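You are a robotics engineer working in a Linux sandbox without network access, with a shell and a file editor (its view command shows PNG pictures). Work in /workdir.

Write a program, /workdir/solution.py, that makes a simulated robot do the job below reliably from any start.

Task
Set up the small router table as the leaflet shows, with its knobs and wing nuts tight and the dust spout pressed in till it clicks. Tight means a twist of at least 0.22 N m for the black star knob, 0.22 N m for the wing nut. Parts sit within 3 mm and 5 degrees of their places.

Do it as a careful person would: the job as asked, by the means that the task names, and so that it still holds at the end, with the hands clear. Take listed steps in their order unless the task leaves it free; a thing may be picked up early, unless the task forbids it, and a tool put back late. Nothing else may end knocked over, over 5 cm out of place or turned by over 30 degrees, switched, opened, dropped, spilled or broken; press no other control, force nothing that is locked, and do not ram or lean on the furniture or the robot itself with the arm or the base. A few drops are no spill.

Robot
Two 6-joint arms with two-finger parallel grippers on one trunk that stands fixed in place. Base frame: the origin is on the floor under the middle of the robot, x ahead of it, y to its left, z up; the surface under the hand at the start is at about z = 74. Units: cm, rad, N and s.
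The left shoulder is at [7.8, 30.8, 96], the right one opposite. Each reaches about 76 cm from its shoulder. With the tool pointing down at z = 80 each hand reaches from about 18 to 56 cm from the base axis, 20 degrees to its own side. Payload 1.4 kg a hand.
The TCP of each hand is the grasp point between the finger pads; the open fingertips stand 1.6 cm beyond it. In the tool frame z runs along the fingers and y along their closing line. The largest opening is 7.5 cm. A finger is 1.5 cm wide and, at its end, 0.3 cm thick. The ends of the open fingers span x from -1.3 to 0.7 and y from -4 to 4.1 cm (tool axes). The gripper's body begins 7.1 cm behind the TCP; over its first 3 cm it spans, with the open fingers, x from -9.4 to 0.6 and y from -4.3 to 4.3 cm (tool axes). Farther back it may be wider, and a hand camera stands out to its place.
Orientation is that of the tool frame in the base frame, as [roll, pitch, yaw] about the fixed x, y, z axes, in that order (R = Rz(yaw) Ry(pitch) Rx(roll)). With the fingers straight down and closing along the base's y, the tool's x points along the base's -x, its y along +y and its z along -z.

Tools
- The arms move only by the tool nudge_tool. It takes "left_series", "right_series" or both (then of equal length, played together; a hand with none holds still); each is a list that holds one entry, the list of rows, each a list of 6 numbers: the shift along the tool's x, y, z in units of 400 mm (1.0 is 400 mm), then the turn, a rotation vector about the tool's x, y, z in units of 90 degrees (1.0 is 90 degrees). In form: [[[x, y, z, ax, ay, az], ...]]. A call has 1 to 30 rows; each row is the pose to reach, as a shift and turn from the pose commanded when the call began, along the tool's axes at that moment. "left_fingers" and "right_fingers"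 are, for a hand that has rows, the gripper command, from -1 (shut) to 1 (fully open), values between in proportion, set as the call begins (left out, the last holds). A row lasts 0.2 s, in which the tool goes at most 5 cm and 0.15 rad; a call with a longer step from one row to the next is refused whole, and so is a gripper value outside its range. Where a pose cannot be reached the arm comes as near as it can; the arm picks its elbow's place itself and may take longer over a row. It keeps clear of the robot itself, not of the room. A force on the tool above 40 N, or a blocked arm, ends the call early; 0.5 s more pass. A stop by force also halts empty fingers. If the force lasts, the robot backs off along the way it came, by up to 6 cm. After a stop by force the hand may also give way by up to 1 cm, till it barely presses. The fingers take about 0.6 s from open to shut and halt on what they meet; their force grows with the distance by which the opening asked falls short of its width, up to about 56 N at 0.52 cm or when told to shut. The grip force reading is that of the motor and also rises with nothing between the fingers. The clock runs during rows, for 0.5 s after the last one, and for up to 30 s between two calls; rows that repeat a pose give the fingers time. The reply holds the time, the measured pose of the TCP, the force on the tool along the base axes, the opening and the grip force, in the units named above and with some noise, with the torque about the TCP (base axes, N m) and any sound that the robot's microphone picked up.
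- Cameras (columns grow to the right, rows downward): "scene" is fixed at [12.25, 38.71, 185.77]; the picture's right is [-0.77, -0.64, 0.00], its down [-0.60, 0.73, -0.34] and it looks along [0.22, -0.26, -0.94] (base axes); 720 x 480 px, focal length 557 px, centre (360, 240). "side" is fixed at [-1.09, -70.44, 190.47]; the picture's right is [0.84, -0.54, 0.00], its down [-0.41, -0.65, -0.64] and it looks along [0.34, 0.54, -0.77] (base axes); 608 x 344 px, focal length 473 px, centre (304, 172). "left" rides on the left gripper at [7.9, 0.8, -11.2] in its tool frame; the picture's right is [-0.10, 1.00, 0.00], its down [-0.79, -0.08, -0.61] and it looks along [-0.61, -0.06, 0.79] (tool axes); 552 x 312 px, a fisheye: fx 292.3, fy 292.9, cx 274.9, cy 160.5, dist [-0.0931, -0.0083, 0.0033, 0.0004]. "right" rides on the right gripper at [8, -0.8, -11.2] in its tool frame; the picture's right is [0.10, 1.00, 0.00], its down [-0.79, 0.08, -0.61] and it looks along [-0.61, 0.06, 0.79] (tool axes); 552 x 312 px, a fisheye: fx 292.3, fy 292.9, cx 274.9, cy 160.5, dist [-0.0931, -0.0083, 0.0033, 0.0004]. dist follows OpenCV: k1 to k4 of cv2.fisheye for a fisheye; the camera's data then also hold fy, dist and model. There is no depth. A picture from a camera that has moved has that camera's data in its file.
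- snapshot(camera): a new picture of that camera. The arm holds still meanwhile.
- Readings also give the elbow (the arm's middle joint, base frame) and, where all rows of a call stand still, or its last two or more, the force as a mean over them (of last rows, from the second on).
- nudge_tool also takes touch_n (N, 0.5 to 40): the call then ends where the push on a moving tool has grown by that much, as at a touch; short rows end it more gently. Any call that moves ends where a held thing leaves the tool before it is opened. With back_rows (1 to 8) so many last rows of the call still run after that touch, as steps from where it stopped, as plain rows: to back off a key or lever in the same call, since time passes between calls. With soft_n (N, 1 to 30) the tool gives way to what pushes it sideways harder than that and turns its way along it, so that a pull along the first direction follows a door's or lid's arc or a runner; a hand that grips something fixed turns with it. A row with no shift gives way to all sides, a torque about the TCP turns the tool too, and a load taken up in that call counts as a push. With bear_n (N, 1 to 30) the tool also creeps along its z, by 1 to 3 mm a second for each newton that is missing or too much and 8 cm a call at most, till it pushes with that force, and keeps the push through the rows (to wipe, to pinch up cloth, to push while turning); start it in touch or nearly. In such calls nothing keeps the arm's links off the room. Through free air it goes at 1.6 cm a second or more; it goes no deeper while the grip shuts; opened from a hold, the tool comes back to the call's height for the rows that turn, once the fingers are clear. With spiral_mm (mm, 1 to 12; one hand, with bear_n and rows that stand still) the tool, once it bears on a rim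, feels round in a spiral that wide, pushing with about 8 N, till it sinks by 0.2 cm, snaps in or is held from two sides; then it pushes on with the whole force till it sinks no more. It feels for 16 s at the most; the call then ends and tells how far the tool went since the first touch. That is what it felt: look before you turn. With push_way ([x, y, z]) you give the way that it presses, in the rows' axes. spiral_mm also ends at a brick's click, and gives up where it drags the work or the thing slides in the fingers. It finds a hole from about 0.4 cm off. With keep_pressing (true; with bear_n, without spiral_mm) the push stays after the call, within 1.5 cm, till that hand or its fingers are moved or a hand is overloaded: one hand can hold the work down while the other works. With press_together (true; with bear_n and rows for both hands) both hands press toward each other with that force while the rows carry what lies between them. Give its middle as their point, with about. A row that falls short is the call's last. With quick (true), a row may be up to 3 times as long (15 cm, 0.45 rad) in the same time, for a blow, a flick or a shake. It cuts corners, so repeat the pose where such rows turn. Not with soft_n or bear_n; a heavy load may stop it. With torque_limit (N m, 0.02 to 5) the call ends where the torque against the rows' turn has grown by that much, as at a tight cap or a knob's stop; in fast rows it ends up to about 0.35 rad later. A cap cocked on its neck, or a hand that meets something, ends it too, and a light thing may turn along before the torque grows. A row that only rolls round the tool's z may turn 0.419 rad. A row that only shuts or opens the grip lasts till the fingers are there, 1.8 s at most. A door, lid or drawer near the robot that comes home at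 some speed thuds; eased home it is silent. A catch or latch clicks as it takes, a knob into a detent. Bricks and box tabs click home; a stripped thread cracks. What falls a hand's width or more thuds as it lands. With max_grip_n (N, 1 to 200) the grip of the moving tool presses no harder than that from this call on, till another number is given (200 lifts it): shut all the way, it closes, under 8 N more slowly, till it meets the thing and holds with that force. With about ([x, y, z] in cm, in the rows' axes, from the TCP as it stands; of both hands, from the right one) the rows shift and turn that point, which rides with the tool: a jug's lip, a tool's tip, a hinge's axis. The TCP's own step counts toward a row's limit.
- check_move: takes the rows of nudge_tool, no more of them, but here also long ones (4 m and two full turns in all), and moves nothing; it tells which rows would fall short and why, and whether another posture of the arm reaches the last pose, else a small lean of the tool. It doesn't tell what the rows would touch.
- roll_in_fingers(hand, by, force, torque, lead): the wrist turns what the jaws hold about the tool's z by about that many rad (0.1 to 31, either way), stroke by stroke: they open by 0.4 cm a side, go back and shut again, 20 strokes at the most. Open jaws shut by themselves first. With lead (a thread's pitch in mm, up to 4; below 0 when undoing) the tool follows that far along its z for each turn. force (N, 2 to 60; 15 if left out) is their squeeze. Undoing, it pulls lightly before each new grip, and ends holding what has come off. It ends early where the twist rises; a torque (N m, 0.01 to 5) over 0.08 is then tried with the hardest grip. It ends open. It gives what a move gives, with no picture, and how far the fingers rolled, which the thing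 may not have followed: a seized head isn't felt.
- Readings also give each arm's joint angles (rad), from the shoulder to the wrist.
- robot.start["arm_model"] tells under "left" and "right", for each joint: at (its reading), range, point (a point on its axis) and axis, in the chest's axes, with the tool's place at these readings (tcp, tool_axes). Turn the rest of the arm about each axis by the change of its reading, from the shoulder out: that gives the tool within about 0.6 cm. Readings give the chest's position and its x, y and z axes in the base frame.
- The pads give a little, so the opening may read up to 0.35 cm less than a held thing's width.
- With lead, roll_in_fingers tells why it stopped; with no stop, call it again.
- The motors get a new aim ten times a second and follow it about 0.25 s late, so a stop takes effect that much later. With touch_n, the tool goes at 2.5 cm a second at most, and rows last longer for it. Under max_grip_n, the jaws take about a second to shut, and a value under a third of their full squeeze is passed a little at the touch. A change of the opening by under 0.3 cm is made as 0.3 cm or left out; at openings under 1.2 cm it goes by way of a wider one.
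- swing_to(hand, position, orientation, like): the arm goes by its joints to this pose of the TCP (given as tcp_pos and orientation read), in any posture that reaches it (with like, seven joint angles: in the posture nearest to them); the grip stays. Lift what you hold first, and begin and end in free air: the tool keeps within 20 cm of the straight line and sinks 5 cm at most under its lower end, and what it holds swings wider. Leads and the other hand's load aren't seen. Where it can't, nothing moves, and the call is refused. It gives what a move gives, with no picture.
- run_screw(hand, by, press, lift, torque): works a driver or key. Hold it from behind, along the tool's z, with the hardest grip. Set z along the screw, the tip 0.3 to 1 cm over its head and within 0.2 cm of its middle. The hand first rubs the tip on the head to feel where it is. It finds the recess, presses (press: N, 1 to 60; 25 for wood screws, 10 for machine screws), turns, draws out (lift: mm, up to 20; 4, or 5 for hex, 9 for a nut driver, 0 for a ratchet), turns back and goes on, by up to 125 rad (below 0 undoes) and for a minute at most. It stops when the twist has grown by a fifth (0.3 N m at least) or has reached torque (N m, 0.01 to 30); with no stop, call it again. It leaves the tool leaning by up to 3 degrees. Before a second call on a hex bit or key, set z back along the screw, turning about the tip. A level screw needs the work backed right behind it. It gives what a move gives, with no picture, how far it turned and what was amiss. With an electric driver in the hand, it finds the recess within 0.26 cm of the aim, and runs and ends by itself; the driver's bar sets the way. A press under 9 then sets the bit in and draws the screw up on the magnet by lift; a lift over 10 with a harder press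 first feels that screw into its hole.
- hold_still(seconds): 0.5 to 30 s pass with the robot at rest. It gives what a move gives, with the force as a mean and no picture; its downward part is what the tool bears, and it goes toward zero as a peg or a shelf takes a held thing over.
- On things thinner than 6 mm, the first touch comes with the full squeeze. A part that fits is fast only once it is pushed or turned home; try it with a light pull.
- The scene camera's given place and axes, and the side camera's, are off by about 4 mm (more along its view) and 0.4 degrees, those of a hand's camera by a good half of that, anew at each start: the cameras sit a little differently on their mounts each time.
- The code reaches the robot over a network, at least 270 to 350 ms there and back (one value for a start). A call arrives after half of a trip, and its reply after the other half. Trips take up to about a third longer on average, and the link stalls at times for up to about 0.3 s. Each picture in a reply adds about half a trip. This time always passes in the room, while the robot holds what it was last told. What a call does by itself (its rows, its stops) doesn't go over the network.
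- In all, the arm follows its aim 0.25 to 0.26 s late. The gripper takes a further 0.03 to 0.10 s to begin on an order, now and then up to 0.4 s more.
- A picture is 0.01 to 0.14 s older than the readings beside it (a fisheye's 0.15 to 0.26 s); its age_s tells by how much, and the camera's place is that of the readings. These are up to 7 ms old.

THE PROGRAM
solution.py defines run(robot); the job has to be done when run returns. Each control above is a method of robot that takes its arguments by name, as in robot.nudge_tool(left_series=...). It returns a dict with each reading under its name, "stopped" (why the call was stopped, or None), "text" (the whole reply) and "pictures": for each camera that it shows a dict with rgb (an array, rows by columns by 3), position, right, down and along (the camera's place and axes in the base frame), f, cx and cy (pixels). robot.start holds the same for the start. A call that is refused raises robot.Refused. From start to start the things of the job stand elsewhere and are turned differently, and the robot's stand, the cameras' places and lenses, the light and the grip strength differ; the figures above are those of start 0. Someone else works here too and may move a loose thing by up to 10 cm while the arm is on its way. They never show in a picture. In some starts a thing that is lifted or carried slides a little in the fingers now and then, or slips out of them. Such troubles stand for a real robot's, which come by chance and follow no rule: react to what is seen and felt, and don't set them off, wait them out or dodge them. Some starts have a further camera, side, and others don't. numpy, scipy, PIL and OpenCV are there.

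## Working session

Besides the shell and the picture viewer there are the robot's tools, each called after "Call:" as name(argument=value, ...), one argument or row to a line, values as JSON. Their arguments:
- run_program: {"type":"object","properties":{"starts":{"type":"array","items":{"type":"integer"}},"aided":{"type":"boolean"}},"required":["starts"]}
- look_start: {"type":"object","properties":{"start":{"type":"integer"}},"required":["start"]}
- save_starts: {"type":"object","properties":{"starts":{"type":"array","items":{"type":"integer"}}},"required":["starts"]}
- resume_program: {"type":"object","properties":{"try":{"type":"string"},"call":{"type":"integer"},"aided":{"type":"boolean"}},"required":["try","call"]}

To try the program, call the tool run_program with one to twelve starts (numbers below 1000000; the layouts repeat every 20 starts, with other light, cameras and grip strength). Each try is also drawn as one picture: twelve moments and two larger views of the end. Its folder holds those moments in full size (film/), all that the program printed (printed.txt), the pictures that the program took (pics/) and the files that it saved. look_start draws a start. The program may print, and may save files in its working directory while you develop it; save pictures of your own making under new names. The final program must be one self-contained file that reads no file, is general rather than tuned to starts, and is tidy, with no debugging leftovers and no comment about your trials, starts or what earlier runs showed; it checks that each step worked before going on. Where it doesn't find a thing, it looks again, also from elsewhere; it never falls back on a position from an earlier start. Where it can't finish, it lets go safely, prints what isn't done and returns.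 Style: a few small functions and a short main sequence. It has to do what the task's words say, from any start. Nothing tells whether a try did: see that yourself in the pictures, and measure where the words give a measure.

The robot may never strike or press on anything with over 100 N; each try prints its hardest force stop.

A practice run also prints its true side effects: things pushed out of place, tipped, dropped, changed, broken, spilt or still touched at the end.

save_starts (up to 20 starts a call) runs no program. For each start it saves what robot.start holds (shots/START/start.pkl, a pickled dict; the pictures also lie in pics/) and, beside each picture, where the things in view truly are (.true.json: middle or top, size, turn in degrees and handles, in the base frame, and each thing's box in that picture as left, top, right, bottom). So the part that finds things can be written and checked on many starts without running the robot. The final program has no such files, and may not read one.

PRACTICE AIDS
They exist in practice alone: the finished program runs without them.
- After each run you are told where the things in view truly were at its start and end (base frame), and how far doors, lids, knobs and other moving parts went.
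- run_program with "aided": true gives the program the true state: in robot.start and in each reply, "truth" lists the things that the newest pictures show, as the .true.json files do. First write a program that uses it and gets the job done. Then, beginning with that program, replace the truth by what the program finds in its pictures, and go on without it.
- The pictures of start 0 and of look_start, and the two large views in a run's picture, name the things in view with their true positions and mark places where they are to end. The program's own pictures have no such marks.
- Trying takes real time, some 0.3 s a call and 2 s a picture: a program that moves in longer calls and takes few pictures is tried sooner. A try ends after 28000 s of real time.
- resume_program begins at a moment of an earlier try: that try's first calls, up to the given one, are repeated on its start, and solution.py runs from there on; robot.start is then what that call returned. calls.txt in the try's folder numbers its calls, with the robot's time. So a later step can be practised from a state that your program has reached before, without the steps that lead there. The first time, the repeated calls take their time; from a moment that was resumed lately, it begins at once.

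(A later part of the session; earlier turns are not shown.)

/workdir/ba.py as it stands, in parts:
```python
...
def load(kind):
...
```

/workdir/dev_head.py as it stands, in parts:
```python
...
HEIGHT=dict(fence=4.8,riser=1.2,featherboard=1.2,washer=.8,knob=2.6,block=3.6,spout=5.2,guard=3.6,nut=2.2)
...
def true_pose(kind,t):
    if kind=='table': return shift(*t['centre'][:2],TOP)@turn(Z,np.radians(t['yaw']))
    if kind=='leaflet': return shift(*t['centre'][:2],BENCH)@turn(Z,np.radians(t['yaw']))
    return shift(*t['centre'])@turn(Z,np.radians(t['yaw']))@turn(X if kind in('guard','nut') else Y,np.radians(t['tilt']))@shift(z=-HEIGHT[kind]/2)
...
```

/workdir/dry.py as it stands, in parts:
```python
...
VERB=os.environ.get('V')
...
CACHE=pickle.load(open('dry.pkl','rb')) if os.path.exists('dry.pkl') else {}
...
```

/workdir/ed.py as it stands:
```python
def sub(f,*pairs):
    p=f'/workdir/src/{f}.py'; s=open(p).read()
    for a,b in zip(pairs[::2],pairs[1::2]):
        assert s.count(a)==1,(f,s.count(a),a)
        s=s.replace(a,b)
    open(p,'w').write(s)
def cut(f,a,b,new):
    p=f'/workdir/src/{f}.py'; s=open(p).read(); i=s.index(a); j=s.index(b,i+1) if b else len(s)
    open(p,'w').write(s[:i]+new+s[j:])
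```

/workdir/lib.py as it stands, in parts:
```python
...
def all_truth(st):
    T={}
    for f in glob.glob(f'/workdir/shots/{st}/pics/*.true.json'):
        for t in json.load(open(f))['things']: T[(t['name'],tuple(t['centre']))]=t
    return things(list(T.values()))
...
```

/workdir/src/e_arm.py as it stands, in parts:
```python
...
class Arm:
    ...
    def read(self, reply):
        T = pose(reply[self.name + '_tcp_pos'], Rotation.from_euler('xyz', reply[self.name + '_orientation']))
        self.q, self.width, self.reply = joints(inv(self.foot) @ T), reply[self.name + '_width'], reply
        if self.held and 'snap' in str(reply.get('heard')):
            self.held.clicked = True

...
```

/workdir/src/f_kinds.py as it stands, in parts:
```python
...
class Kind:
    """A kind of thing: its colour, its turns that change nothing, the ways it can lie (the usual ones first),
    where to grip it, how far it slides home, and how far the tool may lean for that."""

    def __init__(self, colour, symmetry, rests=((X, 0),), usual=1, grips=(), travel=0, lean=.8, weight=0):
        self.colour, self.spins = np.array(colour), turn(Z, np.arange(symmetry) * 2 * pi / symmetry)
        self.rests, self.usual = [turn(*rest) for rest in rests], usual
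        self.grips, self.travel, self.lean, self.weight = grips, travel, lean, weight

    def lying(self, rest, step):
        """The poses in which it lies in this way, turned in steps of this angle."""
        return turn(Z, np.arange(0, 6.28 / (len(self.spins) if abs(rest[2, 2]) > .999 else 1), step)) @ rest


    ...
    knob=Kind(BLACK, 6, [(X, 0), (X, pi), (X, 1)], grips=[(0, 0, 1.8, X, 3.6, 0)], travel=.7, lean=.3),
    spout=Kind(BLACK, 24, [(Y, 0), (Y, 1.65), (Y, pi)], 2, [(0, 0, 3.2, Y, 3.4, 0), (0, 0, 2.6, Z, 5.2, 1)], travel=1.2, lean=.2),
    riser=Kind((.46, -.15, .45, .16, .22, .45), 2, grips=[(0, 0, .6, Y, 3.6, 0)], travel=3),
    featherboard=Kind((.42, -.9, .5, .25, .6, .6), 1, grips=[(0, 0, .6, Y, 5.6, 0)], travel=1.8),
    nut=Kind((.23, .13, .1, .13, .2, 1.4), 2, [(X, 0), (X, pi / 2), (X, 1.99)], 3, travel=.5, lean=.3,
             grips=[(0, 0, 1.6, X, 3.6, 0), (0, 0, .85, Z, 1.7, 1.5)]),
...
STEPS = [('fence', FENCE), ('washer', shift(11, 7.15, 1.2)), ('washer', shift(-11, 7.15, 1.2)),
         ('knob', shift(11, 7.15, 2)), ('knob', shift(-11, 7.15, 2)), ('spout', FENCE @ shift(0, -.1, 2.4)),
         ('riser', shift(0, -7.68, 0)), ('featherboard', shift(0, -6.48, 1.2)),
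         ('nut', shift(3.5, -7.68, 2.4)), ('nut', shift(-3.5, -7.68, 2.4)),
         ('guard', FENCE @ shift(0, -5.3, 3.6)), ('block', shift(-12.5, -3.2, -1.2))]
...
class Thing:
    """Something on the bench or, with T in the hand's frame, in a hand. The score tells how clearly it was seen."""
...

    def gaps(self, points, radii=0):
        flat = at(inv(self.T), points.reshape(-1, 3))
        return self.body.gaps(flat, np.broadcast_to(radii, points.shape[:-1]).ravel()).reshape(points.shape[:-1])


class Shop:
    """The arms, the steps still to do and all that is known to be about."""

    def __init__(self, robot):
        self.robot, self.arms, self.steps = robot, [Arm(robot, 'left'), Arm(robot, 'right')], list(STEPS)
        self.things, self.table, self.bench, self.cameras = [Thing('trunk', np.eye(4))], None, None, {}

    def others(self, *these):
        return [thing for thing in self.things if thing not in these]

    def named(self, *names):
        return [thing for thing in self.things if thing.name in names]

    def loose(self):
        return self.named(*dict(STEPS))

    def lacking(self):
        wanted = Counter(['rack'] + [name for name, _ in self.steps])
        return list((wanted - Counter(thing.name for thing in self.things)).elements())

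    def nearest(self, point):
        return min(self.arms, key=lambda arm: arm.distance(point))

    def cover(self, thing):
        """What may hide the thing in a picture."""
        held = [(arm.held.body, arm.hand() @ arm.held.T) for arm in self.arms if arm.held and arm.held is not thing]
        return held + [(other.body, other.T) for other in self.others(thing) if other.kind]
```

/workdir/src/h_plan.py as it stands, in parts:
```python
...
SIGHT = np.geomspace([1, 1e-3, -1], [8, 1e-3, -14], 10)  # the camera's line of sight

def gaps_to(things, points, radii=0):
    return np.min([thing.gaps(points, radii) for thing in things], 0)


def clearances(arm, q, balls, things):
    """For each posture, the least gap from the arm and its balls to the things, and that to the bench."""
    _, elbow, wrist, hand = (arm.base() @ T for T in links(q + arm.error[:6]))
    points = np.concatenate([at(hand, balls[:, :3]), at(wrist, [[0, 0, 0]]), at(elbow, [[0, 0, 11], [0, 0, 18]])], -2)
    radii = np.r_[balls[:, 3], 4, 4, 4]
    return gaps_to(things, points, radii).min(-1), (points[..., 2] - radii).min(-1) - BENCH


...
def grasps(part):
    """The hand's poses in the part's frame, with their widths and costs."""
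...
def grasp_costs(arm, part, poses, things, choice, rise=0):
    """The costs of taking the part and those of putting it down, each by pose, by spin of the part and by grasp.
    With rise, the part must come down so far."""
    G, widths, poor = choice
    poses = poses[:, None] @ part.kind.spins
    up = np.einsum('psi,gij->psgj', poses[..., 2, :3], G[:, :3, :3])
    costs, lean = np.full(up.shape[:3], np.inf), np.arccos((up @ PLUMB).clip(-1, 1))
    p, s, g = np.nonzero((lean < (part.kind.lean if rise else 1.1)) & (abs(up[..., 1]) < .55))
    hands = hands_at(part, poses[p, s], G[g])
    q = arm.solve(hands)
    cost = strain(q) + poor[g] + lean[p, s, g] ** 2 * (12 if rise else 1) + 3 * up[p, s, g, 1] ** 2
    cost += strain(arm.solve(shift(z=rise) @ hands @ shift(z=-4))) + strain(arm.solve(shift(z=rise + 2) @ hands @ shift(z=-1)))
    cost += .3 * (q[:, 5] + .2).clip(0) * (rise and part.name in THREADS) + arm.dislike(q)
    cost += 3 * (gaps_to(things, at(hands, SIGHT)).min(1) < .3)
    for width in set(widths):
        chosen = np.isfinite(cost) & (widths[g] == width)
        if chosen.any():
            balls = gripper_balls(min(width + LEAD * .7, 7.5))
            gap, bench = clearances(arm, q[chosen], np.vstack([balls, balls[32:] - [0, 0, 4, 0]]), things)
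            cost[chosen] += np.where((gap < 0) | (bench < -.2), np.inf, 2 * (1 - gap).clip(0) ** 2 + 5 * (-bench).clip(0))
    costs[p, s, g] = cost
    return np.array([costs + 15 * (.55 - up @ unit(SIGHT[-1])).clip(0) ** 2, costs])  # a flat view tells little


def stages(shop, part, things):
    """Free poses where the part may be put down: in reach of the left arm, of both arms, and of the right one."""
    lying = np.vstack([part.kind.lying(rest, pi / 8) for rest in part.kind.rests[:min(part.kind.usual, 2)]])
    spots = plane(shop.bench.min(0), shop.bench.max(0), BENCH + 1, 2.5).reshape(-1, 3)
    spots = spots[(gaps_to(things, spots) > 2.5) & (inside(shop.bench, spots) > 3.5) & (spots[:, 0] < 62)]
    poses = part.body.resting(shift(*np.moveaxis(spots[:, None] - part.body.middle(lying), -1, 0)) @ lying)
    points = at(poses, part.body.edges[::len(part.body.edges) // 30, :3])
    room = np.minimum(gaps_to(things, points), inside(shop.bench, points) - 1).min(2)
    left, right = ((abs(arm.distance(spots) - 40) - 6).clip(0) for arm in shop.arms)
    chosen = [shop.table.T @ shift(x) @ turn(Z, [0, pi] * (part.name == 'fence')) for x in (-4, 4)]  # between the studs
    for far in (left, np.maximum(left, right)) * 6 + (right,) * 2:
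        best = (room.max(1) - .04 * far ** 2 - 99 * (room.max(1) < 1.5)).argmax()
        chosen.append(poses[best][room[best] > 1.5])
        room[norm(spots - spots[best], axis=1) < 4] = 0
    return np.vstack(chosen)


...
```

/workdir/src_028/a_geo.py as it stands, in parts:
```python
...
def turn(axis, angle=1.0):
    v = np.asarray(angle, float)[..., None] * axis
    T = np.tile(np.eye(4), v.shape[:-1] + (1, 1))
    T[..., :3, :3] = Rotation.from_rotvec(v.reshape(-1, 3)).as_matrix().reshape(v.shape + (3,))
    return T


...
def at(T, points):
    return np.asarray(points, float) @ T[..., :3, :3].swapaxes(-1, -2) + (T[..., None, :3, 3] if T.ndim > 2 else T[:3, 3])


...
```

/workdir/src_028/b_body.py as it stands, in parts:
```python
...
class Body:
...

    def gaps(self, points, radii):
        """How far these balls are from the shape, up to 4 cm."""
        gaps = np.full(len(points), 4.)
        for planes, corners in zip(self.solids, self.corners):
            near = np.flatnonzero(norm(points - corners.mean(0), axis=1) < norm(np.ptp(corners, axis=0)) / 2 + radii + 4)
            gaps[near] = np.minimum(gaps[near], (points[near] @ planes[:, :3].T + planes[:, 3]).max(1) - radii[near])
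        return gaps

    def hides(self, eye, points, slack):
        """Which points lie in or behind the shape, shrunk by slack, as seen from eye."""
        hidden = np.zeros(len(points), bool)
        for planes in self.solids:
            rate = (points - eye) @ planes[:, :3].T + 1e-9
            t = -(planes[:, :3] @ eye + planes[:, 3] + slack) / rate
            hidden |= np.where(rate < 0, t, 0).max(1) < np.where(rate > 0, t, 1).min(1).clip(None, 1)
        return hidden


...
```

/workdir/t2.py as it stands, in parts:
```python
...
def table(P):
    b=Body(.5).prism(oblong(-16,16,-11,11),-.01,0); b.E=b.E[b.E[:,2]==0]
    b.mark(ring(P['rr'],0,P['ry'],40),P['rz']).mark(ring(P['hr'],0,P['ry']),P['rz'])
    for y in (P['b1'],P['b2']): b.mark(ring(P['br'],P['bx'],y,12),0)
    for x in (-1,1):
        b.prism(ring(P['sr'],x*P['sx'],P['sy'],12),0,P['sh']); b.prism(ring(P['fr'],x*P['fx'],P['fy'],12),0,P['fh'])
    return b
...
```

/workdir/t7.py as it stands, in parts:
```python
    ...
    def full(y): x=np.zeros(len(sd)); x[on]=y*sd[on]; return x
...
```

```bash
cd /workdir && cat t39.py t40.py | cut -c1-250; python3 t39.py 028 nut spout 2>&1 | cut -c1-200 | head -70
```

```text
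import re,glob,sys
for f in sorted(glob.glob(f'runs/{sys.argv[1]}_start*/log.txt')):
    L=[l for l in open(f) if 'EXTRA' not in l]
    plan=''
    for i,l in enumerate(L):
        if '] plan' in l: plan=l.split('lean')[-1].split()[0] if 'lean' in l else ''; arm='L' if ' left ' in l else 'R'
        if '] grip' in l:
            name=l.split()[3]
            if len(sys.argv)>2 and name not in sys.argv[2:]: continue
            miss=re.findall(r'miss \[(.*)\]',L[i-1])
            m=[float(x) for x in miss[0].split()] if miss else []
            w=float(l.split()[4])
            W=dict(fence=6,washer=2.3,knob=3.55,spout=3.35,riser=3.55,featherboard=5.55,nut=3.5,guard=1.4,block=2.75)[name]
            print(f.split('/')[1][9:],l.split()[0][1:],name[:5],arm,'lean',plan,'w',w,'!!' if abs(w-W)>.3 else '','miss',[round(x,1) for x in m[:3]],l.split(' F ')[1].split(' w ')[0],l.split('lag')[1].strip().replace('.','').replace('  ',' '))
"""what is near the arm at a call: t40.py run call.."""
exec(open('lib.py').read())
run=sys.argv[1]; D,files=load_run(run)
for call in map(int,sys.argv[2:]):
    shop=shop_at(D,call); r=[r for r in D['rec'] if r['call']<=call][-1]; a=shop.arms[r['h']=='right']
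    H=a.hand(); B=gripper_balls(a.width); P=at(H,B[:,:3])
    print(call,a.name,'tcp',H[:3,3],'x',H[:3,0],'z',H[:3,2],'q',a.q,'F',r['f'],'M',r['m'],'w',a.width)
    F,M=np.array(r['f']),np.array(r['m'])*100
    print('   lever(tool)',H[:3,:3].T@np.cross(F,M)/(F@F),'F(tool)',H[:3,:3].T@F)
    for t in shop.things:
        g=t.gaps(P,B[:,3]); k=g.argmin()
        if g[k]<2.5: print('   ',t.name,'gap',g[k].round(2),'ball',B[k],'in thing',at(inv(t.T),P[k]))
    k=(P[:,2]-B[:,3]).argmin(); print('    bench',(P[k,2]-B[k,3]-BENCH).round(2),B[k])
0 433 spout L lean 43.0 w 3.34  miss [2.2, 0.5, 2.9] [-5.4, -1.1, 1.5] M [0.0, -0.05, -0.04] [ -6 24 -10  6 -19 -17]
0 451 spout L lean 11.0 w 3.29  miss [0.7, 0.8, 3.2] [-0.8, 0.4, 3.8] M [-0.03, 0.04, -0.04] [ -7 25 19 -21 -3 -15]
0 541 nut L lean 13.0 w 3.46  miss [0.4, 1.1, 0.2] [-3.2, 5.6, 1.4] M [0.02, 0.06, -0.04] [ -8 26 -16 -21 -21 -15]
0 559 nut L lean 38.0 w 3.48  miss [1.0, 0.7, 1.0] [-1.1, -0.2, 1.7] M [0.05, 0.05, -0.04] [ -4 21 13 -22 19 -16]
0 577 nut L lean 11.0 w 3.49  miss [1.4, -0.8, 0.4] [1.5, -0.2, 5.4] M [0.08, 0.06, 0.03] [ 7 25 13 -18 20 14]
0 679 nut R lean 38.0 w 0.0 !! miss [10.9, -4.0, 12.5] [3.7, -0.2, 1.7] M [-0.06, -0.21, 0.04] [ 3 1 13 -6 6 14]
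0 700 nut R lean 8.0 w 3.49  miss [-1.7, 0.3, 1.4] [0.4, 0.0, 7.1] M [-0.05, 0.08, -0.04] [ -3 25 14 -42 -14 -6]
0 717 nut R lean 39.0 w 3.49  miss [-1.3, -0.7, -0.9] [0.3, 0.8, 2.2] M [0.05, 0.03, -0.01] [ -5 21 10 -21 14 -9]
0 738 nut L lean 16.0 w 3.49  miss [-0.7, 1.2, 0.9] [0.9, -0.8, 6.4] M [0.06, 0.0, 0.0] [ 5 33  7 -16 19 -12]
10 352 spout L lean 52.0 w 3.31  miss [0.9, -1.2, 1.6] [-5.2, -1.3, 1.7] M [0.02, -0.04, -0.01] [ -7 34 -19 19 -2  1]
10 375 spout L lean 11.0 w 3.34  miss [1.2, 0.2, -2.9] [-2.5, 1.6, 4.0] M [0.02, 0.0, 0.01] [ 6 24 17 -21 -0 10]
10 506 nut R lean 44.0 w 3.47  miss [1.7, -1.4, 2.0] [-4.1, -0.4, 1.0] M [0.06, -0.07, 0.01] [11 25 -9 11 20 10]
10 526 nut L lean 10.0 w 3.47  miss [2.6, -1.7, 2.1] [-4.1, 3.5, 0.3] M [0.05, 0.01, 0.06] [ 4 25 -14 -20 17 11]
10 635 nut R lean 36.0 w 1.2 !! miss [0.1, -2.5, 2.5] [-6.8, -3.0, 3.1] M [0.03, -0.04, 0.03] [12 28 6 -6 18 16]
10 652 nut R lean 38.0 w 3.49  miss [-1.3, 0.0, -0.2] [-0.5, 0.3, 1.9] M [-0.05, 0.06, -0.06] [ -9 24 12 -29 15 -13]
10 673 nut L lean 10.0 w 3.49  miss [-0.4, -0.2, -0.2] [0.5, -0.8, 6.0] M [0.06, -0.03, 0.08] [ 7 27 6 -9 16 14]
13 425 spout L lean 9.0 w 3.33  miss [-2.0, -1.8, -1.7] [-1.3, -0.3, 2.9] M [-0.04, -0.05, 0.0] [ -7 25  4 -14 -1 -9]
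13 443 spout L lean 32.0 w 3.28  miss [-0.5, -0.0, -1.4] [1.0, -1.1, 3.7] M [-0.09, 0.01, 0.01] [ 6 31 5 -8 18 8]
13 461 spout L lean 10.0 w 3.28  miss [0.8, -0.4, 0.3] [-0.4, -0.4, 3.9] M [0.15, 0.07, 0.01] [ 6 30  7 -14 15 10]
13 582 nut R lean 13.0 w 3.48  miss [1.2, 0.2, 1.6] [-3.9, -0.8, 0.5] M [0.0, 0.07, -0.01] [ -5 24 -10 -26 16 -2]
13 599 nut R lean 38.0 w 3.48  miss [1.0, 0.6, 1.8] [-0.5, 0.7, 2.9] M [-0.01, 0.03, 0.0] [ -5 24 11 -19 -15 -16]
13 620 nut L lean 10.0 w 3.51  miss [1.0, -1.1, 1.4] [1.6, -0.3, 6.7] M [-0.02, 0.1, 0.01] [ -6 33 11 -15 -0 15]
13 770 nut R lean 41.0 w 0.9 !! miss [-1.8, -2.0, 3.8] [-6.4, -0.5, 8.2] M [-0.8, 0.72, -0.32] [ -4 45 -22 -48 -23 -23]
13 960 nut R lean 26.0 w 3.48  miss [-1.4, -0.2, -0.2] [-3.7, -1.2, 1.5] M [-0.07, 0.02, -0.1] [ -5 28 -21 -24 -15 -14]
13 980 nut L lean 38.0 w 3.51  miss [0.9, 0.5, 1.5] [-1.6, 0.6, 3.9] M [0.02, 0.06, 0.0] [ 4 31 3 -8 20 6]
13 1003 nut L lean 10.0 w 3.51  miss [-0.8, 1.3, -0.6] [-0.2, 0.9, 3.1] M [0.01, 0.02, -0.01] [ 6 40 -11 -4 -17 13]
2 459 spout L lean 38.0 w 3.35  miss [0.1, 1.1, 3.4] [-4.4, -3.5, 2.2] M [0.0, -0.09, -0.06] [ -7 55 -63 45 -12 -10]
2 482 spout L lean 10.0 w 3.35  miss [0.9, -1.7, 2.0] [-1.4, 0.8, 5.1] M [0.08, -0.02, 0.04] [ 9 30 15 -18 15 17]
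2 599 nut R lean 8.0 w 3.51  miss [-0.6, -2.7, -0.3] [-1.3, 0.3, 7.9] M [0.0, 0.17, -0.02] [ 10 18 11 -27 17 -13]
2 615 nut R lean 39.0 w 3.47  miss [0.1, 1.3, 0.3] [-0.6, 1.3, 1.7] M [0.06, 0.05, -0.04] [-10 19 12 -16 12 -16]
2 635 nut L lean 10.0 w 3.47  miss [0.4, -1.1, 0.8] [1.6, -0.2, 5.2] M [0.03, 0.0, -0.03] [ -8 28 19 -18 15 -13]
2 738 nut R lean 43.0 w 3.47  miss [1.0, -0.3, -0.3] [-2.6, -0.3, 0.1] M [0.05, 0.05, 0.02] [ 8 20 -15 -16 16 11]
2 759 nut L lean 10.0 w 3.47  miss [-1.9, 2.1, -1.4] [-0.9, 2.4, 3.5] M [0.01, -0.01, -0.03] [ -7 30  5 -17 12 -12]
3 428 spout L lean 9.0 w 3.35  miss [1.2, -1.7, 0.0] [-1.4, 0.4, 3.0] M [0.01, 0.08, 0.0] [ -4 21 13 -23 20 -13]
3 453 spout L lean 38.0 w 3.28  miss [1.5, -3.3, 3.1] [-2.4, 2.1, 3.1] M [-0.02, 0.03, -0.03] [ 6 28  7 -22 -0 13]
3 471 spout L lean 9.0 w 3.28  miss [-0.1, 0.1, -0.4] [0.3, 0.2, 4.1] M [0.07, 0.11, 0.07] [ 6 22 15 -25 16 12]
5 74 nut L lean 13.0 w 0.0 !! miss [-1.3, -0.1, 4.2] [-7.5, 2.3, 7.5] M [-0.24, -0.7, 0.01] [ 12 36 -17 -36 -12 -5]
5 393 spout L lean 40.0 w 0.0 !! miss [4.9, 4.0, 12.8] [0.0, 0.2, 1.0] M [0.03, -0.01, 0.03] [ 5 63 -48 54 12 11]
6 493 spout L lean 30.0 w 3.31  miss [0.7, 0.3, 2.4] [-8.7, -1.7, 1.2] M [-0.03, -0.03, -0.04] [ -7 39 -30 31  1 -13]
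6 509 spout L lean 38.0 w 3.31  miss [-1.1, -0.8, -0.1] [0.2, 0.7, 1.5] M [0.0, 0.06, -0.01] [ -8 24 10 -23 15 -11]
6 527 spout L lean 8.0 w 3.31  miss [-0.4, 0.1, -0.2] [0.2, 0.2, 1.7] M [-0.03, 0.06, 0.07] [ 8 23 15 -31  1 18]
6 645 nut R lean 38.0 w 0.0 !! miss [1.9, 0.7, 1.9] [1.5, -0.5, 1.9] M [-0.03, 0.06, 0.04] [ 5 26  7 -10  2  7]
7 326 spout L lean 43.0 w 3.34  miss [-0.1, -0.1, 0.8] [-6.6, -4.6, 1.2] M [0.07, -0.01, 0.01] [-7 23 -2 0 21 1]
7 344 spout L lean 12.0 w 3.26  miss [0.4, 1.5, 0.6] [-0.4, 0.5, 4.0] M [-0.07, 0.02, -0.03] [ -7 22 14 -11 -17 -8]
7 445 nut L lean 8.0 w 3.48  miss [-0.1, 1.2, 1.1] [-1.2, 0.3, 3.3] M [0.04, 0.04, 0.01] [ 6 31  8 -9 -2 -13]
7 462 nut L lean 39.0 w 3.5  miss [-0.4, -0.1, -0.2] [-0.8, 0.6, 2.4] M [-0.01, 0.06, -0.02] [ -7 23 12 -16 11 -9]
7 485 nut L lean 11.0 w 3.5  miss [1.2, 0.0, 1.0] [-2.9, 2.4, 0.1] M [0.11, -0.01, 0.02] [ 5 25 -14 -21 16 12]
7 590 nut L lean 44.0 w 0.0 !! miss [-2.7, -2.8, 4.9] [-3.5, 7.1, 3.4] M [0.01, 0.16, -0.04] [ 9 39 -21 -10  3 -1]
7 622 nut R lean 44.0 w 3.48  miss [0.4, 2.0, 4.8] [-2.1, -2.1, 3.0] M [0.09, 0.01, 0.01] [ 3 27 -15 12 18 -16]
7 643 nut L lean 10.0 w 3.5  miss [0.2, -1.4, 0.5] [-4.3, 3.2, 1.2] M [0.01, 0.0, 0.06] [ 8 26 -15 -15 14  9]
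7 667 nut L lean 0.0 w 3.5  miss [-0.8, 0.3, -2.2] [0.1, -0.2, 3.9] M [0.09, -0.06, -0.05] [ 7 24 17 -17 12 -13]
```

```bash
cd /workdir && for x in "0 558 716 678" "13 598 979" "2 614" "10 651" "7 461" "6 644 508" "3 452"; do set -- $x; r=$1; shift; python3 t40.py 028_start$r $@ | grep -v lever | cut -c1-190; done; python3 t40.py 028_start2 926 927 | cut -c1-200
```

```text
558 left tcp [37.84 44.09 76.21] x [ 0.52 -0.59  0.62] z [ 0.41 -0.46 -0.79] q [ 0.8   0.76  2.04  0.44  0.64 -1.47] F [0.4, 0.6, 1.1] M [0.01, 0.04, -0.05] w 5.37
    bench -0.12 [-8.4   3.99 -5.3   1.3 ]
716 right tcp [ 43.35 -31.44  76.07] x [ 0.27 -0.73  0.62] z [ 0.21 -0.58 -0.78] q [ 0.35  0.77  2.06  0.27  0.65 -1.53] F [-0.7, 0.1, 2.5] M [0.02, 0.05, -0.06] w 5.38
    block gap 1.62 ball [-7.8  2.6 -9.   2.3] in thing [-5.21  6.32  4.31]
    nut gap 0.68 ball [-7.8  0.  -9.   2.3] in thing [0.34 3.62 3.13]
    bench -0.33 [-8.4  -3.99 -5.3   1.3 ]
678 right tcp [ 38.93 -20.03  77.42] x [-0.71  0.37  0.6 ] z [-0.52  0.29 -0.8 ] q [ 0.08  1.14  1.2   1.31 -0.36  0.51] F [4.7, -1.9, 2.8] M [-0.16, -0.37, -0.09] w 5.38
    rack gap 0.25 ball [-8.4   3.99 -5.3   1.3 ] in thing [-2.61  3.89  2.75]
    guard gap 2.04 ball [-7.8 -2.6 -9.   2.3] in thing [7.84 3.72 5.36]
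    block gap 2.1 ball [0.55 2.84 1.35 0.15] in thing [-3.65  1.57  2.78]
    nut gap 1.16 ball [-0.45 -2.84  1.35  0.15] in thing [-2.3   1.39  2.2 ]
    bench 1.28 [-8.4  -3.99 -5.3   1.3 ]
598 right tcp [40.09 -3.08 76.31] x [ 0.74 -0.25  0.62] z [ 0.59 -0.19 -0.78] q [ 0.95  0.83  1.89  0.25  0.62 -1.95] F [0.4, 0.7, 0.7] M [-0.06, -0.04, -0.04] w 5.39
    table gap 1.71 ball [-8.4 -4.  -5.3  1.3] in thing [ 19.01 -13.53  -6.94]
    block gap 1.1 ball [ 0.35 -3.04 -0.5   0.35] in thing [-2.85  3.48  3.01]
    bench -0.1 [-8.4  4.  -5.3  1.3]
979 left tcp [39.84 -5.8  76.24] x [0.74 0.25 0.62] z [ 0.59  0.19 -0.78] q [-1.1   1.01  1.47  0.53 -0.67  1.74] F [-0.7, -1.2, 1.3] M [0.03, -0.02, 0.04] w 5.39
    guard gap 1.59 ball [0.22 2.84 1.35 0.15] in thing [-0.48 -3.65  3.24]
    bench -0.13 [-8.4 -4.  -5.3  1.3]
614 right tcp [ 40.16 -25.76  76.23] x [ 0.32 -0.71  0.62] z [ 0.26 -0.56 -0.78] q [ 0.57  0.73  2.11  0.32  0.67 -1.42] F [0.0, 0.1, 1.4] M [0.05, 0.07, -0.03] w 5.38
    rack gap 1.48 ball [-2.05 -3.64 -3.2   0.95] in thing [-7.7   5.83  3.51]
    bench -0.18 [-8.4   3.99 -5.3   1.3 ]
651 right tcp [36.34 -8.11 76.18] x [ 0.52 -0.59  0.62] z [ 0.41 -0.47 -0.78] q [ 0.97  0.93  1.68  0.73  0.64 -1.27] F [-1.0, 2.0, 3.4] M [0.02, 0.12, -0.14] w 5.4
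    bench -0.18 [-8.4 -4.  -5.3  1.3]
461 left tcp [37.53 48.9  76.17] x [ 0.29 -0.73  0.62] z [ 0.22 -0.58 -0.78] q [ 0.89  1.    1.53  0.94  0.54 -0.94] F [0.4, 1.2, 1.2] M [0.0, 0.03, -0.03] w 5.37
    bench -0.25 [-8.4  -3.99 -5.3   1.3 ]
644 right tcp [37.29 -7.61 76.34] x [-0.21  0.75  0.62] z [-0.16  0.6  -0.78] q [ 0.27  0.77  1.99  0.34 -0.67  1.53] F [0.1, -1.0, 1.2] M [-0.01, 0.05, -0.01] w 5.4
    table gap 2.47 ball [0.55 2.85 1.35 0.15] in thing [-18.62  11.07  -6.57]
    nut gap 0.86 ball [-0.12 -2.85  1.35  0.15] in thing [-2.81  0.59  1.31]
    bench -0.05 [-8.4 -4.  -5.3  1.3]
508 left tcp [40.23 44.05 76.87] x [ 0.56 -0.56  0.61] z [ 0.43 -0.43 -0.79] q [ 0.81  0.72  2.07  0.31  0.63 -1.55] F [0.5, 1.8, 1.6] M [0.06, 0.09, -0.04] w 5.16
    riser gap -0.19 ball [-5.65 -3.53 -3.2   0.95] in thing [6.26 2.42 1.96]
    bench 0.63 [-8.4  -3.88 -5.3   1.3 ]
452 left tcp [37.99 -5.82 76.98] x [0.73 0.33 0.6 ] z [ 0.56  0.23 -0.8 ] q [-1.12  1.05  1.34  0.79 -0.63  1.62] F [-0.6, -0.1, 1.4] M [0.07, 0.02, 0.06] w 5.15
    nut gap 1.95 ball [-1.38 -2.93 -0.5   0.35] in thing [-4.1   1.89  0.99]
    bench 0.8 [-8.4  -3.88 -5.3   1.3 ]
926 left tcp [29.3  29.3  84.87] x [-1.    0.02  0.01] z [-0.01  0.   -1.  ] q [-0.04  0.13  2.23  0.75 -0.02 -0.03] F [-0.8, 1.2, 14.4] M [-0.07, -0.64, 0.02] w 2.69
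   lever(tool) [-4.42 -0.39 -0.33] F(tool) [  0.96   1.2  -14.39]
    table gap -0.35 ball [-3.7   1.94 -1.8   0.6 ] in thing [-14.35   0.3    4.44]
    bench 9.37 [-0.45 -1.49  1.35  0.15]
927 left tcp [29.33 29.4  84.81] x [-1.    0.01  0.01] z [-0.01  0.   -1.  ] q [-0.03  0.14  2.24  0.75 -0.02 -0.03] F [-1.6, -1.9, 16.9] M [-0.07, -0.69, -0.13] w 2.69
   lever(tool) [-4.08 -0.42 -0.37] F(tool) [  1.71  -1.92 -16.89]
    table gap -0.38 ball [-3.7  -1.94 -1.8   0.6 ] in thing [-10.58   0.33   4.38]
    bench 9.31 [-0.45 -1.49  1.35  0.15]
```

```bash
cd /workdir && cat > /tmp/e.py <<'EOF'
from ed import *
sub('f_kinds','''    """A kind of thing: its colour, its turns that change nothing, the ways it can lie (the usual ones first),
    where to grip it, how far it slides home, and how far the tool may lean for that."""

    def __init__(self, colour, symmetry, rests=((X, 0),), usual=1, grips=(), travel=0, lean=.8, weight=0):''','''    """A kind of thing: its colour, its turns that change nothing, the ways it can lie (the usual ones first), the ways
    to put it down, where to grip it, how far it slides home, and how far the tool may lean for that."""

    def __init__(self, colour, symmetry, rests=((X, 0),), usual=1, downs=(), grips=(), travel=0, lean=.8, weight=0):''',
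'''        self.rests, self.usual = [turn(*rest) for rest in rests], usual
''','''        self.rests, self.usual = [turn(*rest) for rest in rests], usual
        self.downs = [turn(*down) for down in downs or rests[:min(usual, 2)]]
''','''[(X, 0), (X, pi / 2), (X, 1.99)], 3, travel''','''[(X, 0), (X, pi / 2), (X, 1.99)], 3, [(X, .2), (X, pi / 2)], travel''',
'''2, [(0, 0, 3.2, Y, 3.4, 0), (0, 0, 2.6, Z, 5.2, 1)], travel=1.2, lean=.2),''','''2, travel=1.2, lean=.2,
               grips=[(0, 0, 3.2, Y, 3.4, 0), (0, 0, 2.6, Z, 5.2, 1)]),''')
sub('h_plan','part.kind.lying(rest, pi / 8) for rest in part.kind.rests[:min(part.kind.usual, 2)]]','part.kind.lying(down, pi / 8) for down in part.kind.downs]')
EOF
PYTHONPATH=. python3 /tmp/e.py; (V=1 timeout 280 python3 -u dry.py 13 > /tmp/d13.txt 2>&1 & V=1 timeout 280 python3 -u dry.py 11 > /tmp/d11.txt 2>&1; wait); tail -n +18 /tmp/d13.txt | cut -c1-220; head -70 /tmp/d11.txt | cut -c1-220
```

```text
   plan riser [49.4 71.3] 25 cost 6.2 left first 1.2 to [40.5 66.5] 0.3 lean 41.0 41.0
   plan riser [40.5 66.5] 25 cost 3.3 left first 0.0 to goal 1.8 lean 10.0 10.0
   plan featherboard [47.  55.1] 100 cost 12.6 left first 9.5 to goal 1.5 lean 5.0 5.0
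   plan nut [ 57.91 -10.21] 440 cost 7.3 right first 1.7 to [ 48.   -17.41] 0.1 lean 28.0 28.0
   plan nut [ 48.  -18.5] 440 cost 4.0 right first 0.5 to [40.35 -3.65] 0.5 lean 28.0 50.0
   plan nut [40.5 -3.5] 440 cost 1.6 left first 0.0 to goal 0.1 lean 22.0 10.0
   plan nut [ 54.41 -16.7 ] 440 cost 5.6 right first 0.0 to [ 50.5  -14.91] 0.0 lean 13.0 13.0
   plan nut [ 50.5 -16. ] 440 cost 4.1 right first 0.5 to [40.35 -3.65] 0.5 lean 28.0 50.0
   plan nut [40.5 -3.5] 440 cost 1.7 left first 0.0 to goal 0.1 lean 22.0 10.0
   plan guard [ 44.4 -10.7] 209 cost 2.8 left first 0.8 to goal 0.5 lean 23.0 10.0
   plan fence [50.1 58.3] 19 cost 2.8 left first 0.7 to goal 0.6 lean 10.0 10.0
   plan fence [50.1 58.3] 19 cost 2.8 left first 0.7 to goal 0.6 lean 10.0 10.0
   plan washer [33.8  8.5] 16 cost 3.3 left first 0.0 to goal 1.8 lean 10.0 10.0
   plan washer [44.6 -6.3] 16 cost 7.4 right first 2.4 to [38.  5.] 0.2 lean 36.0 36.0
   plan washer [38.  5.] 16 cost 3.3 left first 0.0 to goal 1.8 lean 10.0 10.0
   plan knob [47.3  8.3] 44 cost 1.5 left first 0.0 to goal 0.0 lean 10.0 10.0
   plan knob [ 49.2 -12.9] 44 cost 3.0 right first 0.0 to [38.  5.] 0.0 lean 10.0 10.0
   plan knob [38.  5.] 44 cost 1.5 left first 0.0 to goal 0.0 lean 10.0 10.0
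   plan spout NONE [72.4 65.  75.9] take [inf inf] goal 2.0901654630066435e-05 196
   plan spout NONE [72.4 65.  75.9] take [inf inf] goal 2.0901654630066435e-05 196
   plan spout NONE [72.4 65.  75.9] take [inf inf] goal 2.0901654630066435e-05 240
   plan spout NONE [72.4 65.  75.9] take [inf inf] goal 2.0901654630066435e-05 240
   drag spout left [-4.62  1.91  0.  ] cost 3.7 roll lean side [ 1.5   1.26 -0.5 ] [ 0.56  1.58  0.63 -0.27  0.55  1.7 ]
   plan spout NONE [68.7  67.66 75.9 ] take [inf inf] goal 2.0901654630066435e-05 196
   plan spout NONE [68.7  67.66 75.9 ] take [inf inf] goal 2.0901654630066435e-05 196
   plan spout NONE [68.7  67.66 75.9 ] take [inf inf] goal 2.0901654630066435e-05 240
   plan spout NONE [68.7  67.66 75.9 ] take [inf inf] goal 2.0901654630066435e-05 240
   drag spout left [-2.4  -0.99  0.  ] cost 1.5 roll lean side [ 1.5   1.08 -0.25] [ 0.53  1.39  0.86 -0.18  0.21  1.62]
```

```bash
cd /workdir && cat > t43.py <<'EOF'
import sys; a=sys.argv[1:]; sys.argv=sys.argv[:1]
exec(open('dry.py').read().split('for st in map')[0])
import cProfile,pstats
st=int(a[0]); S=pickle.load(open(f'shots/{st}/start.pkl','rb')); tr=all_truth(st); EV=[]; VERB='1'
shop=Shop(types.SimpleNamespace(start=S)); shop.bench,L,R=CACHE[st]
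shop.things+=[Thing(k,true_pose(k,t)) for k,ts in tr.items() for t in ts if k in HEIGHT or k=='table']+[Thing('leaflet',L)]+([Thing('rack',R)] if R is not None else [])
shop.table=shop.named('table')[0]
for name in a[1:]:
    part=shop.named(name)[0]; goal=shop.table.T@dict(STEPS)[name]; print(len(grasps(part)[0]))
    p=cProfile.Profile(); p.runcall(first_leg,shop,part,goal); pstats.Stats(p).sort_stats('cumtime').print_stats(12)
EOF
python3 t43.py 0 nut spout 2>&1 | grep -v "^$\|Ordered\|List red" | cut -c1-150
```

```text
108
   plan nut [ 37.39 -19.19] 427 cost 5.5 right first 1.6 to [30.92 -6.7 ] 0.5 lean 28.0 50.0
         31105 function calls (31101 primitive calls) in 5.733 seconds
   ncalls  tottime  percall  cumtime  percall filename:lineno(function)
        1    0.001    0.001    5.733    5.733 /workdir/src/h_plan.py:88(first_leg)
        3    0.027    0.009    5.352    1.784 /workdir/src/h_plan.py:47(grasp_costs)
       10    0.023    0.002    5.312    0.531 /workdir/src/h_plan.py:10(gaps_to)
      153    0.004    0.000    5.095    0.033 /workdir/src/f_kinds.py:74(gaps)
      153    1.234    0.008    4.199    0.027 /workdir/src/b_body.py:64(gaps)
        5    0.024    0.005    3.589    0.718 /workdir/src/h_plan.py:14(clearances)
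     1979    2.520    0.001    2.520    0.001 {method 'reduce' of 'numpy.ufunc' objects}
      182    0.947    0.005    0.947    0.005 /workdir/src/a_geo.py:41(at)
        1    0.001    0.001    0.373    0.373 /workdir/src/h_plan.py:71(stages)
      402    0.001    0.000    0.339    0.001 {method 'max' of 'numpy.ndarray' objects}
76
   plan spout [61.8 51.1] 182 cost 6.4 left first 0.2 to [40.33 51.67] 0.2 lean 32.0 33.0
         31110 function calls (31106 primitive calls) in 15.618 seconds
   ncalls  tottime  percall  cumtime  percall filename:lineno(function)
        1    0.008    0.008   15.618   15.618 /workdir/src/h_plan.py:88(first_leg)
        3    0.054    0.018   15.248    5.083 /workdir/src/h_plan.py:47(grasp_costs)
       10    0.028    0.003   14.328    1.433 /workdir/src/h_plan.py:10(gaps_to)
      153    0.005    0.000   13.825    0.090 /workdir/src/f_kinds.py:74(gaps)
        5    0.025    0.005   11.729    2.346 /workdir/src/h_plan.py:14(clearances)
      153    3.272    0.021    9.411    0.062 /workdir/src/b_body.py:64(gaps)
     1979    5.088    0.003    5.088    0.003 {method 'reduce' of 'numpy.ufunc' objects}
      182    4.908    0.027    4.909    0.027 /workdir/src/a_geo.py:41(at)
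      402    0.002    0.000    0.689    0.002 {method 'max' of 'numpy.ndarray' objects}
        3    0.029    0.010    0.567    0.189 /workdir/src/h_plan.py:41(hands_at)
```

```bash
cd /workdir && grep -n "\.gaps(" src/*.py | cut -c1-170; cat > /tmp/e.py <<'EOF'
from ed import *
cut('b_body','    def gaps(self, points, radii):','    def hides','')
cut('f_kinds','    def gaps(self, points, radii=0):','class Shop','''    def gaps(self, points, radii=0):
        return gaps_to([self], points, radii)


def gaps_to(things, points, radii=0, most=4):
    """How far these balls are from the nearest of the things, up to so much."""
    def near(chosen, corners):
        for k in (1, 0, 2):
            chosen = chosen[abs(columns[k][chosen] - corners[:, k].mean()) - radii[chosen] < abs(corners[:, k] - corners[:, k].mean()).max() + most]
        return chosen

    columns, radii = points.reshape(-1, 3).T.copy(), np.broadcast_to(radii, points.shape[:-1]).ravel()
    gaps, every = np.full(len(radii), most, float), np.arange(len(radii))
    for thing in things:
        about = near(every, at(thing.T, np.vstack(thing.body.corners)))
        for planes, corners in zip(thing.body.solids, thing.body.corners) if len(about) else ():
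            chosen, planes = near(about, at(thing.T, corners)), planes @ inv(thing.T)
            gaps[chosen] = np.minimum(gaps[chosen], (planes[:, :3] @ columns[:, chosen] + planes[:, 3:]).max(0) - radii[chosen])
    return gaps.reshape(points.shape[:-1])


''')
sub('f_kinds','''        for k in (1, 0, 2):
            chosen = chosen[abs(columns[k][chosen] - corners[:, k].mean()) - radii[chosen] < abs(corners[:, k] - corners[:, k].mean()).max() + most]
''','''        for column, low, high in zip(columns[::-1], corners.min(0)[::-1], corners.max(0)[::-1]):
            chosen = chosen[abs(column[chosen] - (low + high) / 2) - radii[chosen] < (high - low) / 2 + most]
''')
sub('h_plan','''def gaps_to(things, points, radii=0):
    return np.min([thing.gaps(points, radii) for thing in things], 0)


def clearances(arm, q, balls, things):''','''def clearances(arm, q, balls, things, most=4):''','gaps_to(things, points, radii).min(-1)','gaps_to(things, points, radii, most).min(-1)',
'(gaps_to(things, at(hands, SIGHT)).min(1) < .3)','(gaps_to(things, at(hands, SIGHT), 0, .3).min(1) < .3)','balls[32:] - [0, 0, 4, 0]]), things)','balls[32:] - [0, 0, 4, 0]]), things, 1)')
EOF
PYTHONPATH=. python3 /tmp/e.py; python3 t43.py 0 nut spout 2>&1 | grep -v "^$\|Ordered\|List red" | cut -c1-150
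```

```text
src/f_kinds.py:76:        return self.body.gaps(flat, np.broadcast_to(radii, points.shape[:-1]).ravel()).reshape(points.shape[:-1])
src/h_plan.py:11:    return np.min([thing.gaps(points, radii) for thing in things], 0)
src/h_plan.py:36:            gaps = Thing(part.name, np.eye(4)).gaps(at(G, balls[:, :3]), balls[:, 3])
src/h_plan.py:170:        if thing.gaps(middle) > .3:
src/i_see.py:159:            over = [other for other in shop.loose() if other is not seen and other.gaps(part.middle()) < 2]
src/j_hand.py:70:    hits = part.gaps(columns) < 0
src/j_hand.py:145:    near = sorted(set(shop.loose()) - {part}, key=lambda thing: part.gaps(thing.middle(), 20))[:3 * (goal is not None)]
src/j_hand.py:188:        gaps = thing.gaps(rim).min(2)
108
   plan nut [ 37.39 -19.19] 427 cost 5.5 right first 1.6 to [30.92 -6.7 ] 0.5 lean 28.0 50.0
         20663 function calls (20659 primitive calls) in 1.140 seconds
   ncalls  tottime  percall  cumtime  percall filename:lineno(function)
        1    0.003    0.003    1.140    1.140 /workdir/src/h_plan.py:84(first_leg)
        3    0.022    0.007    0.920    0.307 /workdir/src/h_plan.py:43(grasp_costs)
       13    0.054    0.004    0.642    0.049 /workdir/src/f_kinds.py:78(gaps_to)
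        5    0.010    0.002    0.590    0.118 /workdir/src/h_plan.py:10(clearances)
      396    0.513    0.001    0.540    0.001 /workdir/src/f_kinds.py:80(near)
        1    0.001    0.001    0.211    0.211 /workdir/src/h_plan.py:67(stages)
        2    0.107    0.053    0.140    0.070 /workdir/src/a_geo.py:84(inside)
      425    0.115    0.000    0.116    0.000 /workdir/src/a_geo.py:41(at)
        9    0.013    0.001    0.090    0.010 /workdir/src/e_arm.py:46(solve)
        3    0.013    0.004    0.080    0.027 /workdir/src/h_plan.py:37(hands_at)
        9    0.055    0.006    0.075    0.008 /workdir/src/d_kin.py:23(joints)
     1159    0.073    0.000    0.073    0.000 {method 'reduce' of 'numpy.ufunc' objects}
76
   plan spout [61.8 51.1] 182 cost 6.4 left first 0.2 to [40.33 51.67] 0.2 lean 32.0 33.0
         21390 function calls (21386 primitive calls) in 2.431 seconds
   ncalls  tottime  percall  cumtime  percall filename:lineno(function)
        1    0.002    0.002    2.431    2.431 /workdir/src/h_plan.py:84(first_leg)
        3    0.046    0.015    2.328    0.776 /workdir/src/h_plan.py:43(grasp_costs)
       13    0.055    0.004    1.015    0.078 /workdir/src/f_kinds.py:78(gaps_to)
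        5    0.029    0.006    0.901    0.180 /workdir/src/h_plan.py:10(clearances)
      415    0.857    0.002    0.895    0.002 /workdir/src/f_kinds.py:80(near)
      444    0.822    0.002    0.823    0.002 /workdir/src/a_geo.py:41(at)
        3    0.022    0.007    0.787    0.262 /workdir/src/h_plan.py:37(hands_at)
        4    0.003    0.001    0.754    0.189 /workdir/src/b_body.py:54(floor)
        9    0.027    0.003    0.188    0.021 /workdir/src/e_arm.py:46(solve)
        9    0.121    0.013    0.158    0.018 /workdir/src/d_kin.py:23(joints)
        3    0.121    0.040    0.121    0.040 {built-in method numpy._core._multiarray_umath.c_einsum}
```

```bash
cd /workdir && (timeout 560 python3 -u dry.py 0 1 2 3 4 5 6 7 8 9 > /tmp/da.txt 2>&1 & timeout 560 python3 -u dry.py 10 11 12 13 14 15 16 17 18 19 > /tmp/db.txt 2>&1; wait); cat /tmp/da.txt /tmp/db.txt | cut -c1-620
```

```text
0 fencl2 fencl2 HAUL[-8.  6.]y-4e1 washl5 washr6 washl3 knobr3 knobl2 knobr3 knobl2 spoul6 spoul4 spoul2 risel3 featl2 nutl6 nutl4 nutl2 nutr5 nutl2 guarr6 guarl3 blocr4 blocl2 28s
1 fencl2 fencl2 washl3 washl7 washl3 knobl3 knobr3 knobl2 spoul9 spour4 spoul2 risel3 featl2 nutr6 nutr4 nutl2 nutr7 nutr4 nutl2 guarl4 blocl2 32s
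2 fencl2 fencl2 washl6 wash! wash! wash! wash! DRAG wash! wash! wash! wash! DRAG wash! wash! wash! wash! DRAG wash! wash! wash! wash! DRAG wash! wash! wash! wash! DRAG wash! wash! wash! wash! DRAG wash! wash! wash! wash! TROUBLE the washer is out of reach 41s
3 fencl2 fencl2 HAUL[-5.  9.]y-8e-1 washl3 washl4 knobl2 knobr3 knobl2 spoul6 spoul4 spoul2 risel3 feat! feat! feat! feat! DRAG featl2 nutr6 nutr4 nutl2 nutr6 nutr4 nutl2 guarr5 guarl3 blocr4 blocl2 34s
4 fencl2 fencl2 HAUL[-9.  8.]y-4e0['washer'] washl2 HAUL[-9.  8.]y-4e0 washl3 washr5 washl3 knobl2 knobr3 knobl2 spoul6 spoul2 risel3 featl3 nutr6 nutr4 nutl2 nutr6 nutr4 nutl2 guarr5 guarl3 blocr4 blocl2 29s
5 fencl2 fencl2 HAUL[-4.  7.]y-6e-1['nut'] nutr2 HAUL[-4.  7.]y-6e-1 washl4 washr5 washl3 knobl2 knobr3 knobl2 spoul11 spoul4 spoul2 risel3 featl3 nutr4 nutl2 nut! nut! nut! DRAG nutr13 nutr4 nutl2 guarr5 guarl3 bloc! DRAG blocr8 blocr6 blocl2 40s
6 fencl2 fencl2 washl4 washr5 washl3 HAUL[-8.  3.]y-1e1 knobr3 knobl2 knobr3 knobl2 spou! spou! spou! spou! DRAG spoul8 spour4 spoul2 risel3 feat! feat! feat! feat! DRAG feat! feat! feat! feat! DRAG featl3 nutr4 nutl2 nut! nut! nut! DRAG nutr5 nutl2 guarr5 guarl3 blocr9 blocr5 blocl2 51s
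7 fencl2 fencl2 HAUL[-6.  5.]y-3e2 washl3 washl4 knobl2 knobl2 spoul6 spoul2 risel3 featl3 nutr6 nutr4 nutl2 nutr6 nutr4 nutl2 guarl3 blocr4 blocl2 20s
8 fencl2 fencl2 HAUL[-4.  7.]y1e0 wash! wash! wash! wash! DRAG washr6 washl3 washr6 washl3 knobl2 knobl2 spoul6 spoul4 spoul2 risel6 risel3 feat! feat! feat! feat! DRAG feat! feat! feat! feat! DRAG feat! feat! feat! feat! DRAG feat! feat! feat! feat! DRAG featl2 nutr6 nutr4 nutl2 nutr9 nutr4 nutl2 guarr5 guarl3 blocr4 blocl2 29s
9 fencl2 fencl2 HAUL[-3.  3.]y-2e6 washl3 washl4 knobl2 knobr3 knobl2 spoul6 spoul2 risel3 featl2 nutr4 nutl2 nutr9 nutr4 nutl2 guarl3 blocl3 18s
10 fencl2 fencl2 HAUL[-8.  0.]y-6e1 washl4 washl3 knobl2 knobr3 knobl2 spou! spou! spou! spou! DRAG spoul9 spour4 spoul2 risel3 feat! feat! feat! feat! DRAG featl8 featl2 nutr5 nutl2 nut! nut! nut! DRAG nutr9 nutr4 nutl2 guarr5 guarl3 blocr4 blocl2 48s
11 fencl3 fencl3 washl3 washr7 washl3 knobl2 knobr3 knobl2 spou! spou! spou! spou! DRAG spou! spou! spou! spou! DRAG spou! spou! spou! spou! DRAG spou! spou! spou! spou! DRAG spoul12 spoul4 spoul2 risel3 feat! feat! feat! feat! DRAG feat! feat! feat! feat! DRAG featl2 nutl4 nutl2 nutr5 nutl2 guarl4 blocl6 blocl2 83s
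12 fencl2 fencl2 washl3 washl3 knobl2 knobl2 spoul7 spoul4 spoul2 risel3 featl3 nutl6 nutr4 nutl2 nut! nut! nut! DRAG TROUBLE there is no free way for the left arm 23s
13 fenc! HAUL[-10.  -2.]y9e-2['knob'] knobl2 fenc! HAUL[-10.  -2.]y9e-2 fencl8 fencl8 fencl3 HAUL[-1.  4.]y-5e-2 washl4 washr5 washl3 knobl2 knobl2 spoul7 spoul4 spoul2 risel6 risel3 featl13 nutr7 nutr4 nutl2 nutr6 nutr4 nutl2 guarl3 blocl2 22s
14 fencl2 fencl2 HAUL[-5.  3.]y-8e2 washr5 washl3 washr5 washl3 knobl2 knobl2 spou! spou! spou! spou! DRAG TROUBLE there is no free way for the left arm 13s
15 fencl3 fencl3 HAUL[-6.  0.]y-4e3 washl3 washr5 washl3 knobr3 knobl2 knobr3 knobl2 spoul11 spoul4 spoul2 risel3 feat! feat! feat! feat! DRAG featl5 featl2 nutr8 nutr4 nutl2 nutr6 nutr4 nutl2 guarr5 guarl3 blocr6 blocl2 24s
16 fencl2 fencl2 HAUL[-2.  6.]y2e6 washl3 washl4 knobl2 knobr3 knobl2 spoul6 spour4 spoul2 risel6 risel3 featl2 nutr6 nutr4 nutl2 nut! nut! nut! DRAG nutr7 nutr4 nutl2 guarl3 blocr6 blocl2 33s
17 fencl4 fencl4 fencl2 HAUL[-9.  8.]y-4e-2['washer'] washl2 HAUL[-9.  8.]y-4e-2 HAUL[0. 4.]y4e-2 washl3 washr5 washl3 knobl2 LIMIT LIMIT knobr4 knobl2 spoul6 spour4 spoul2 risel5 feat! feat! feat! feat! DRAG featl6 featl2 nutr4 nutl2 nutr6 nutr4 nutl2 guarr5 guarl3 blocr6 blocl2 29s
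18 fencl2 fencl2 washl5 washl3 knobl3 knobl2 spoul6 spoul4 spoul2 risel3 featl4 featl2 nutr6 nutr4 nutl2 nutr6 nutr4 nutl2 guarr5 guarl3 blocr4 blocl2 24s
19 fencl8 fencl8 fencl2 HAUL[-6.  2.]y1e2['riser'] risel2 HAUL[-6.  2.]y1e2 washr5 washl3 wash! wash! wash! wash! DRAG washr7 washl3 knobl2 knobr3 knobl2 spoul6 spoul4 spoul2 risel3 featl2 nutl6 nutr4 nutl2 nutr10 nutr4 nutl2 guarr8 guarl3 blocr4 blocl2 27s
```

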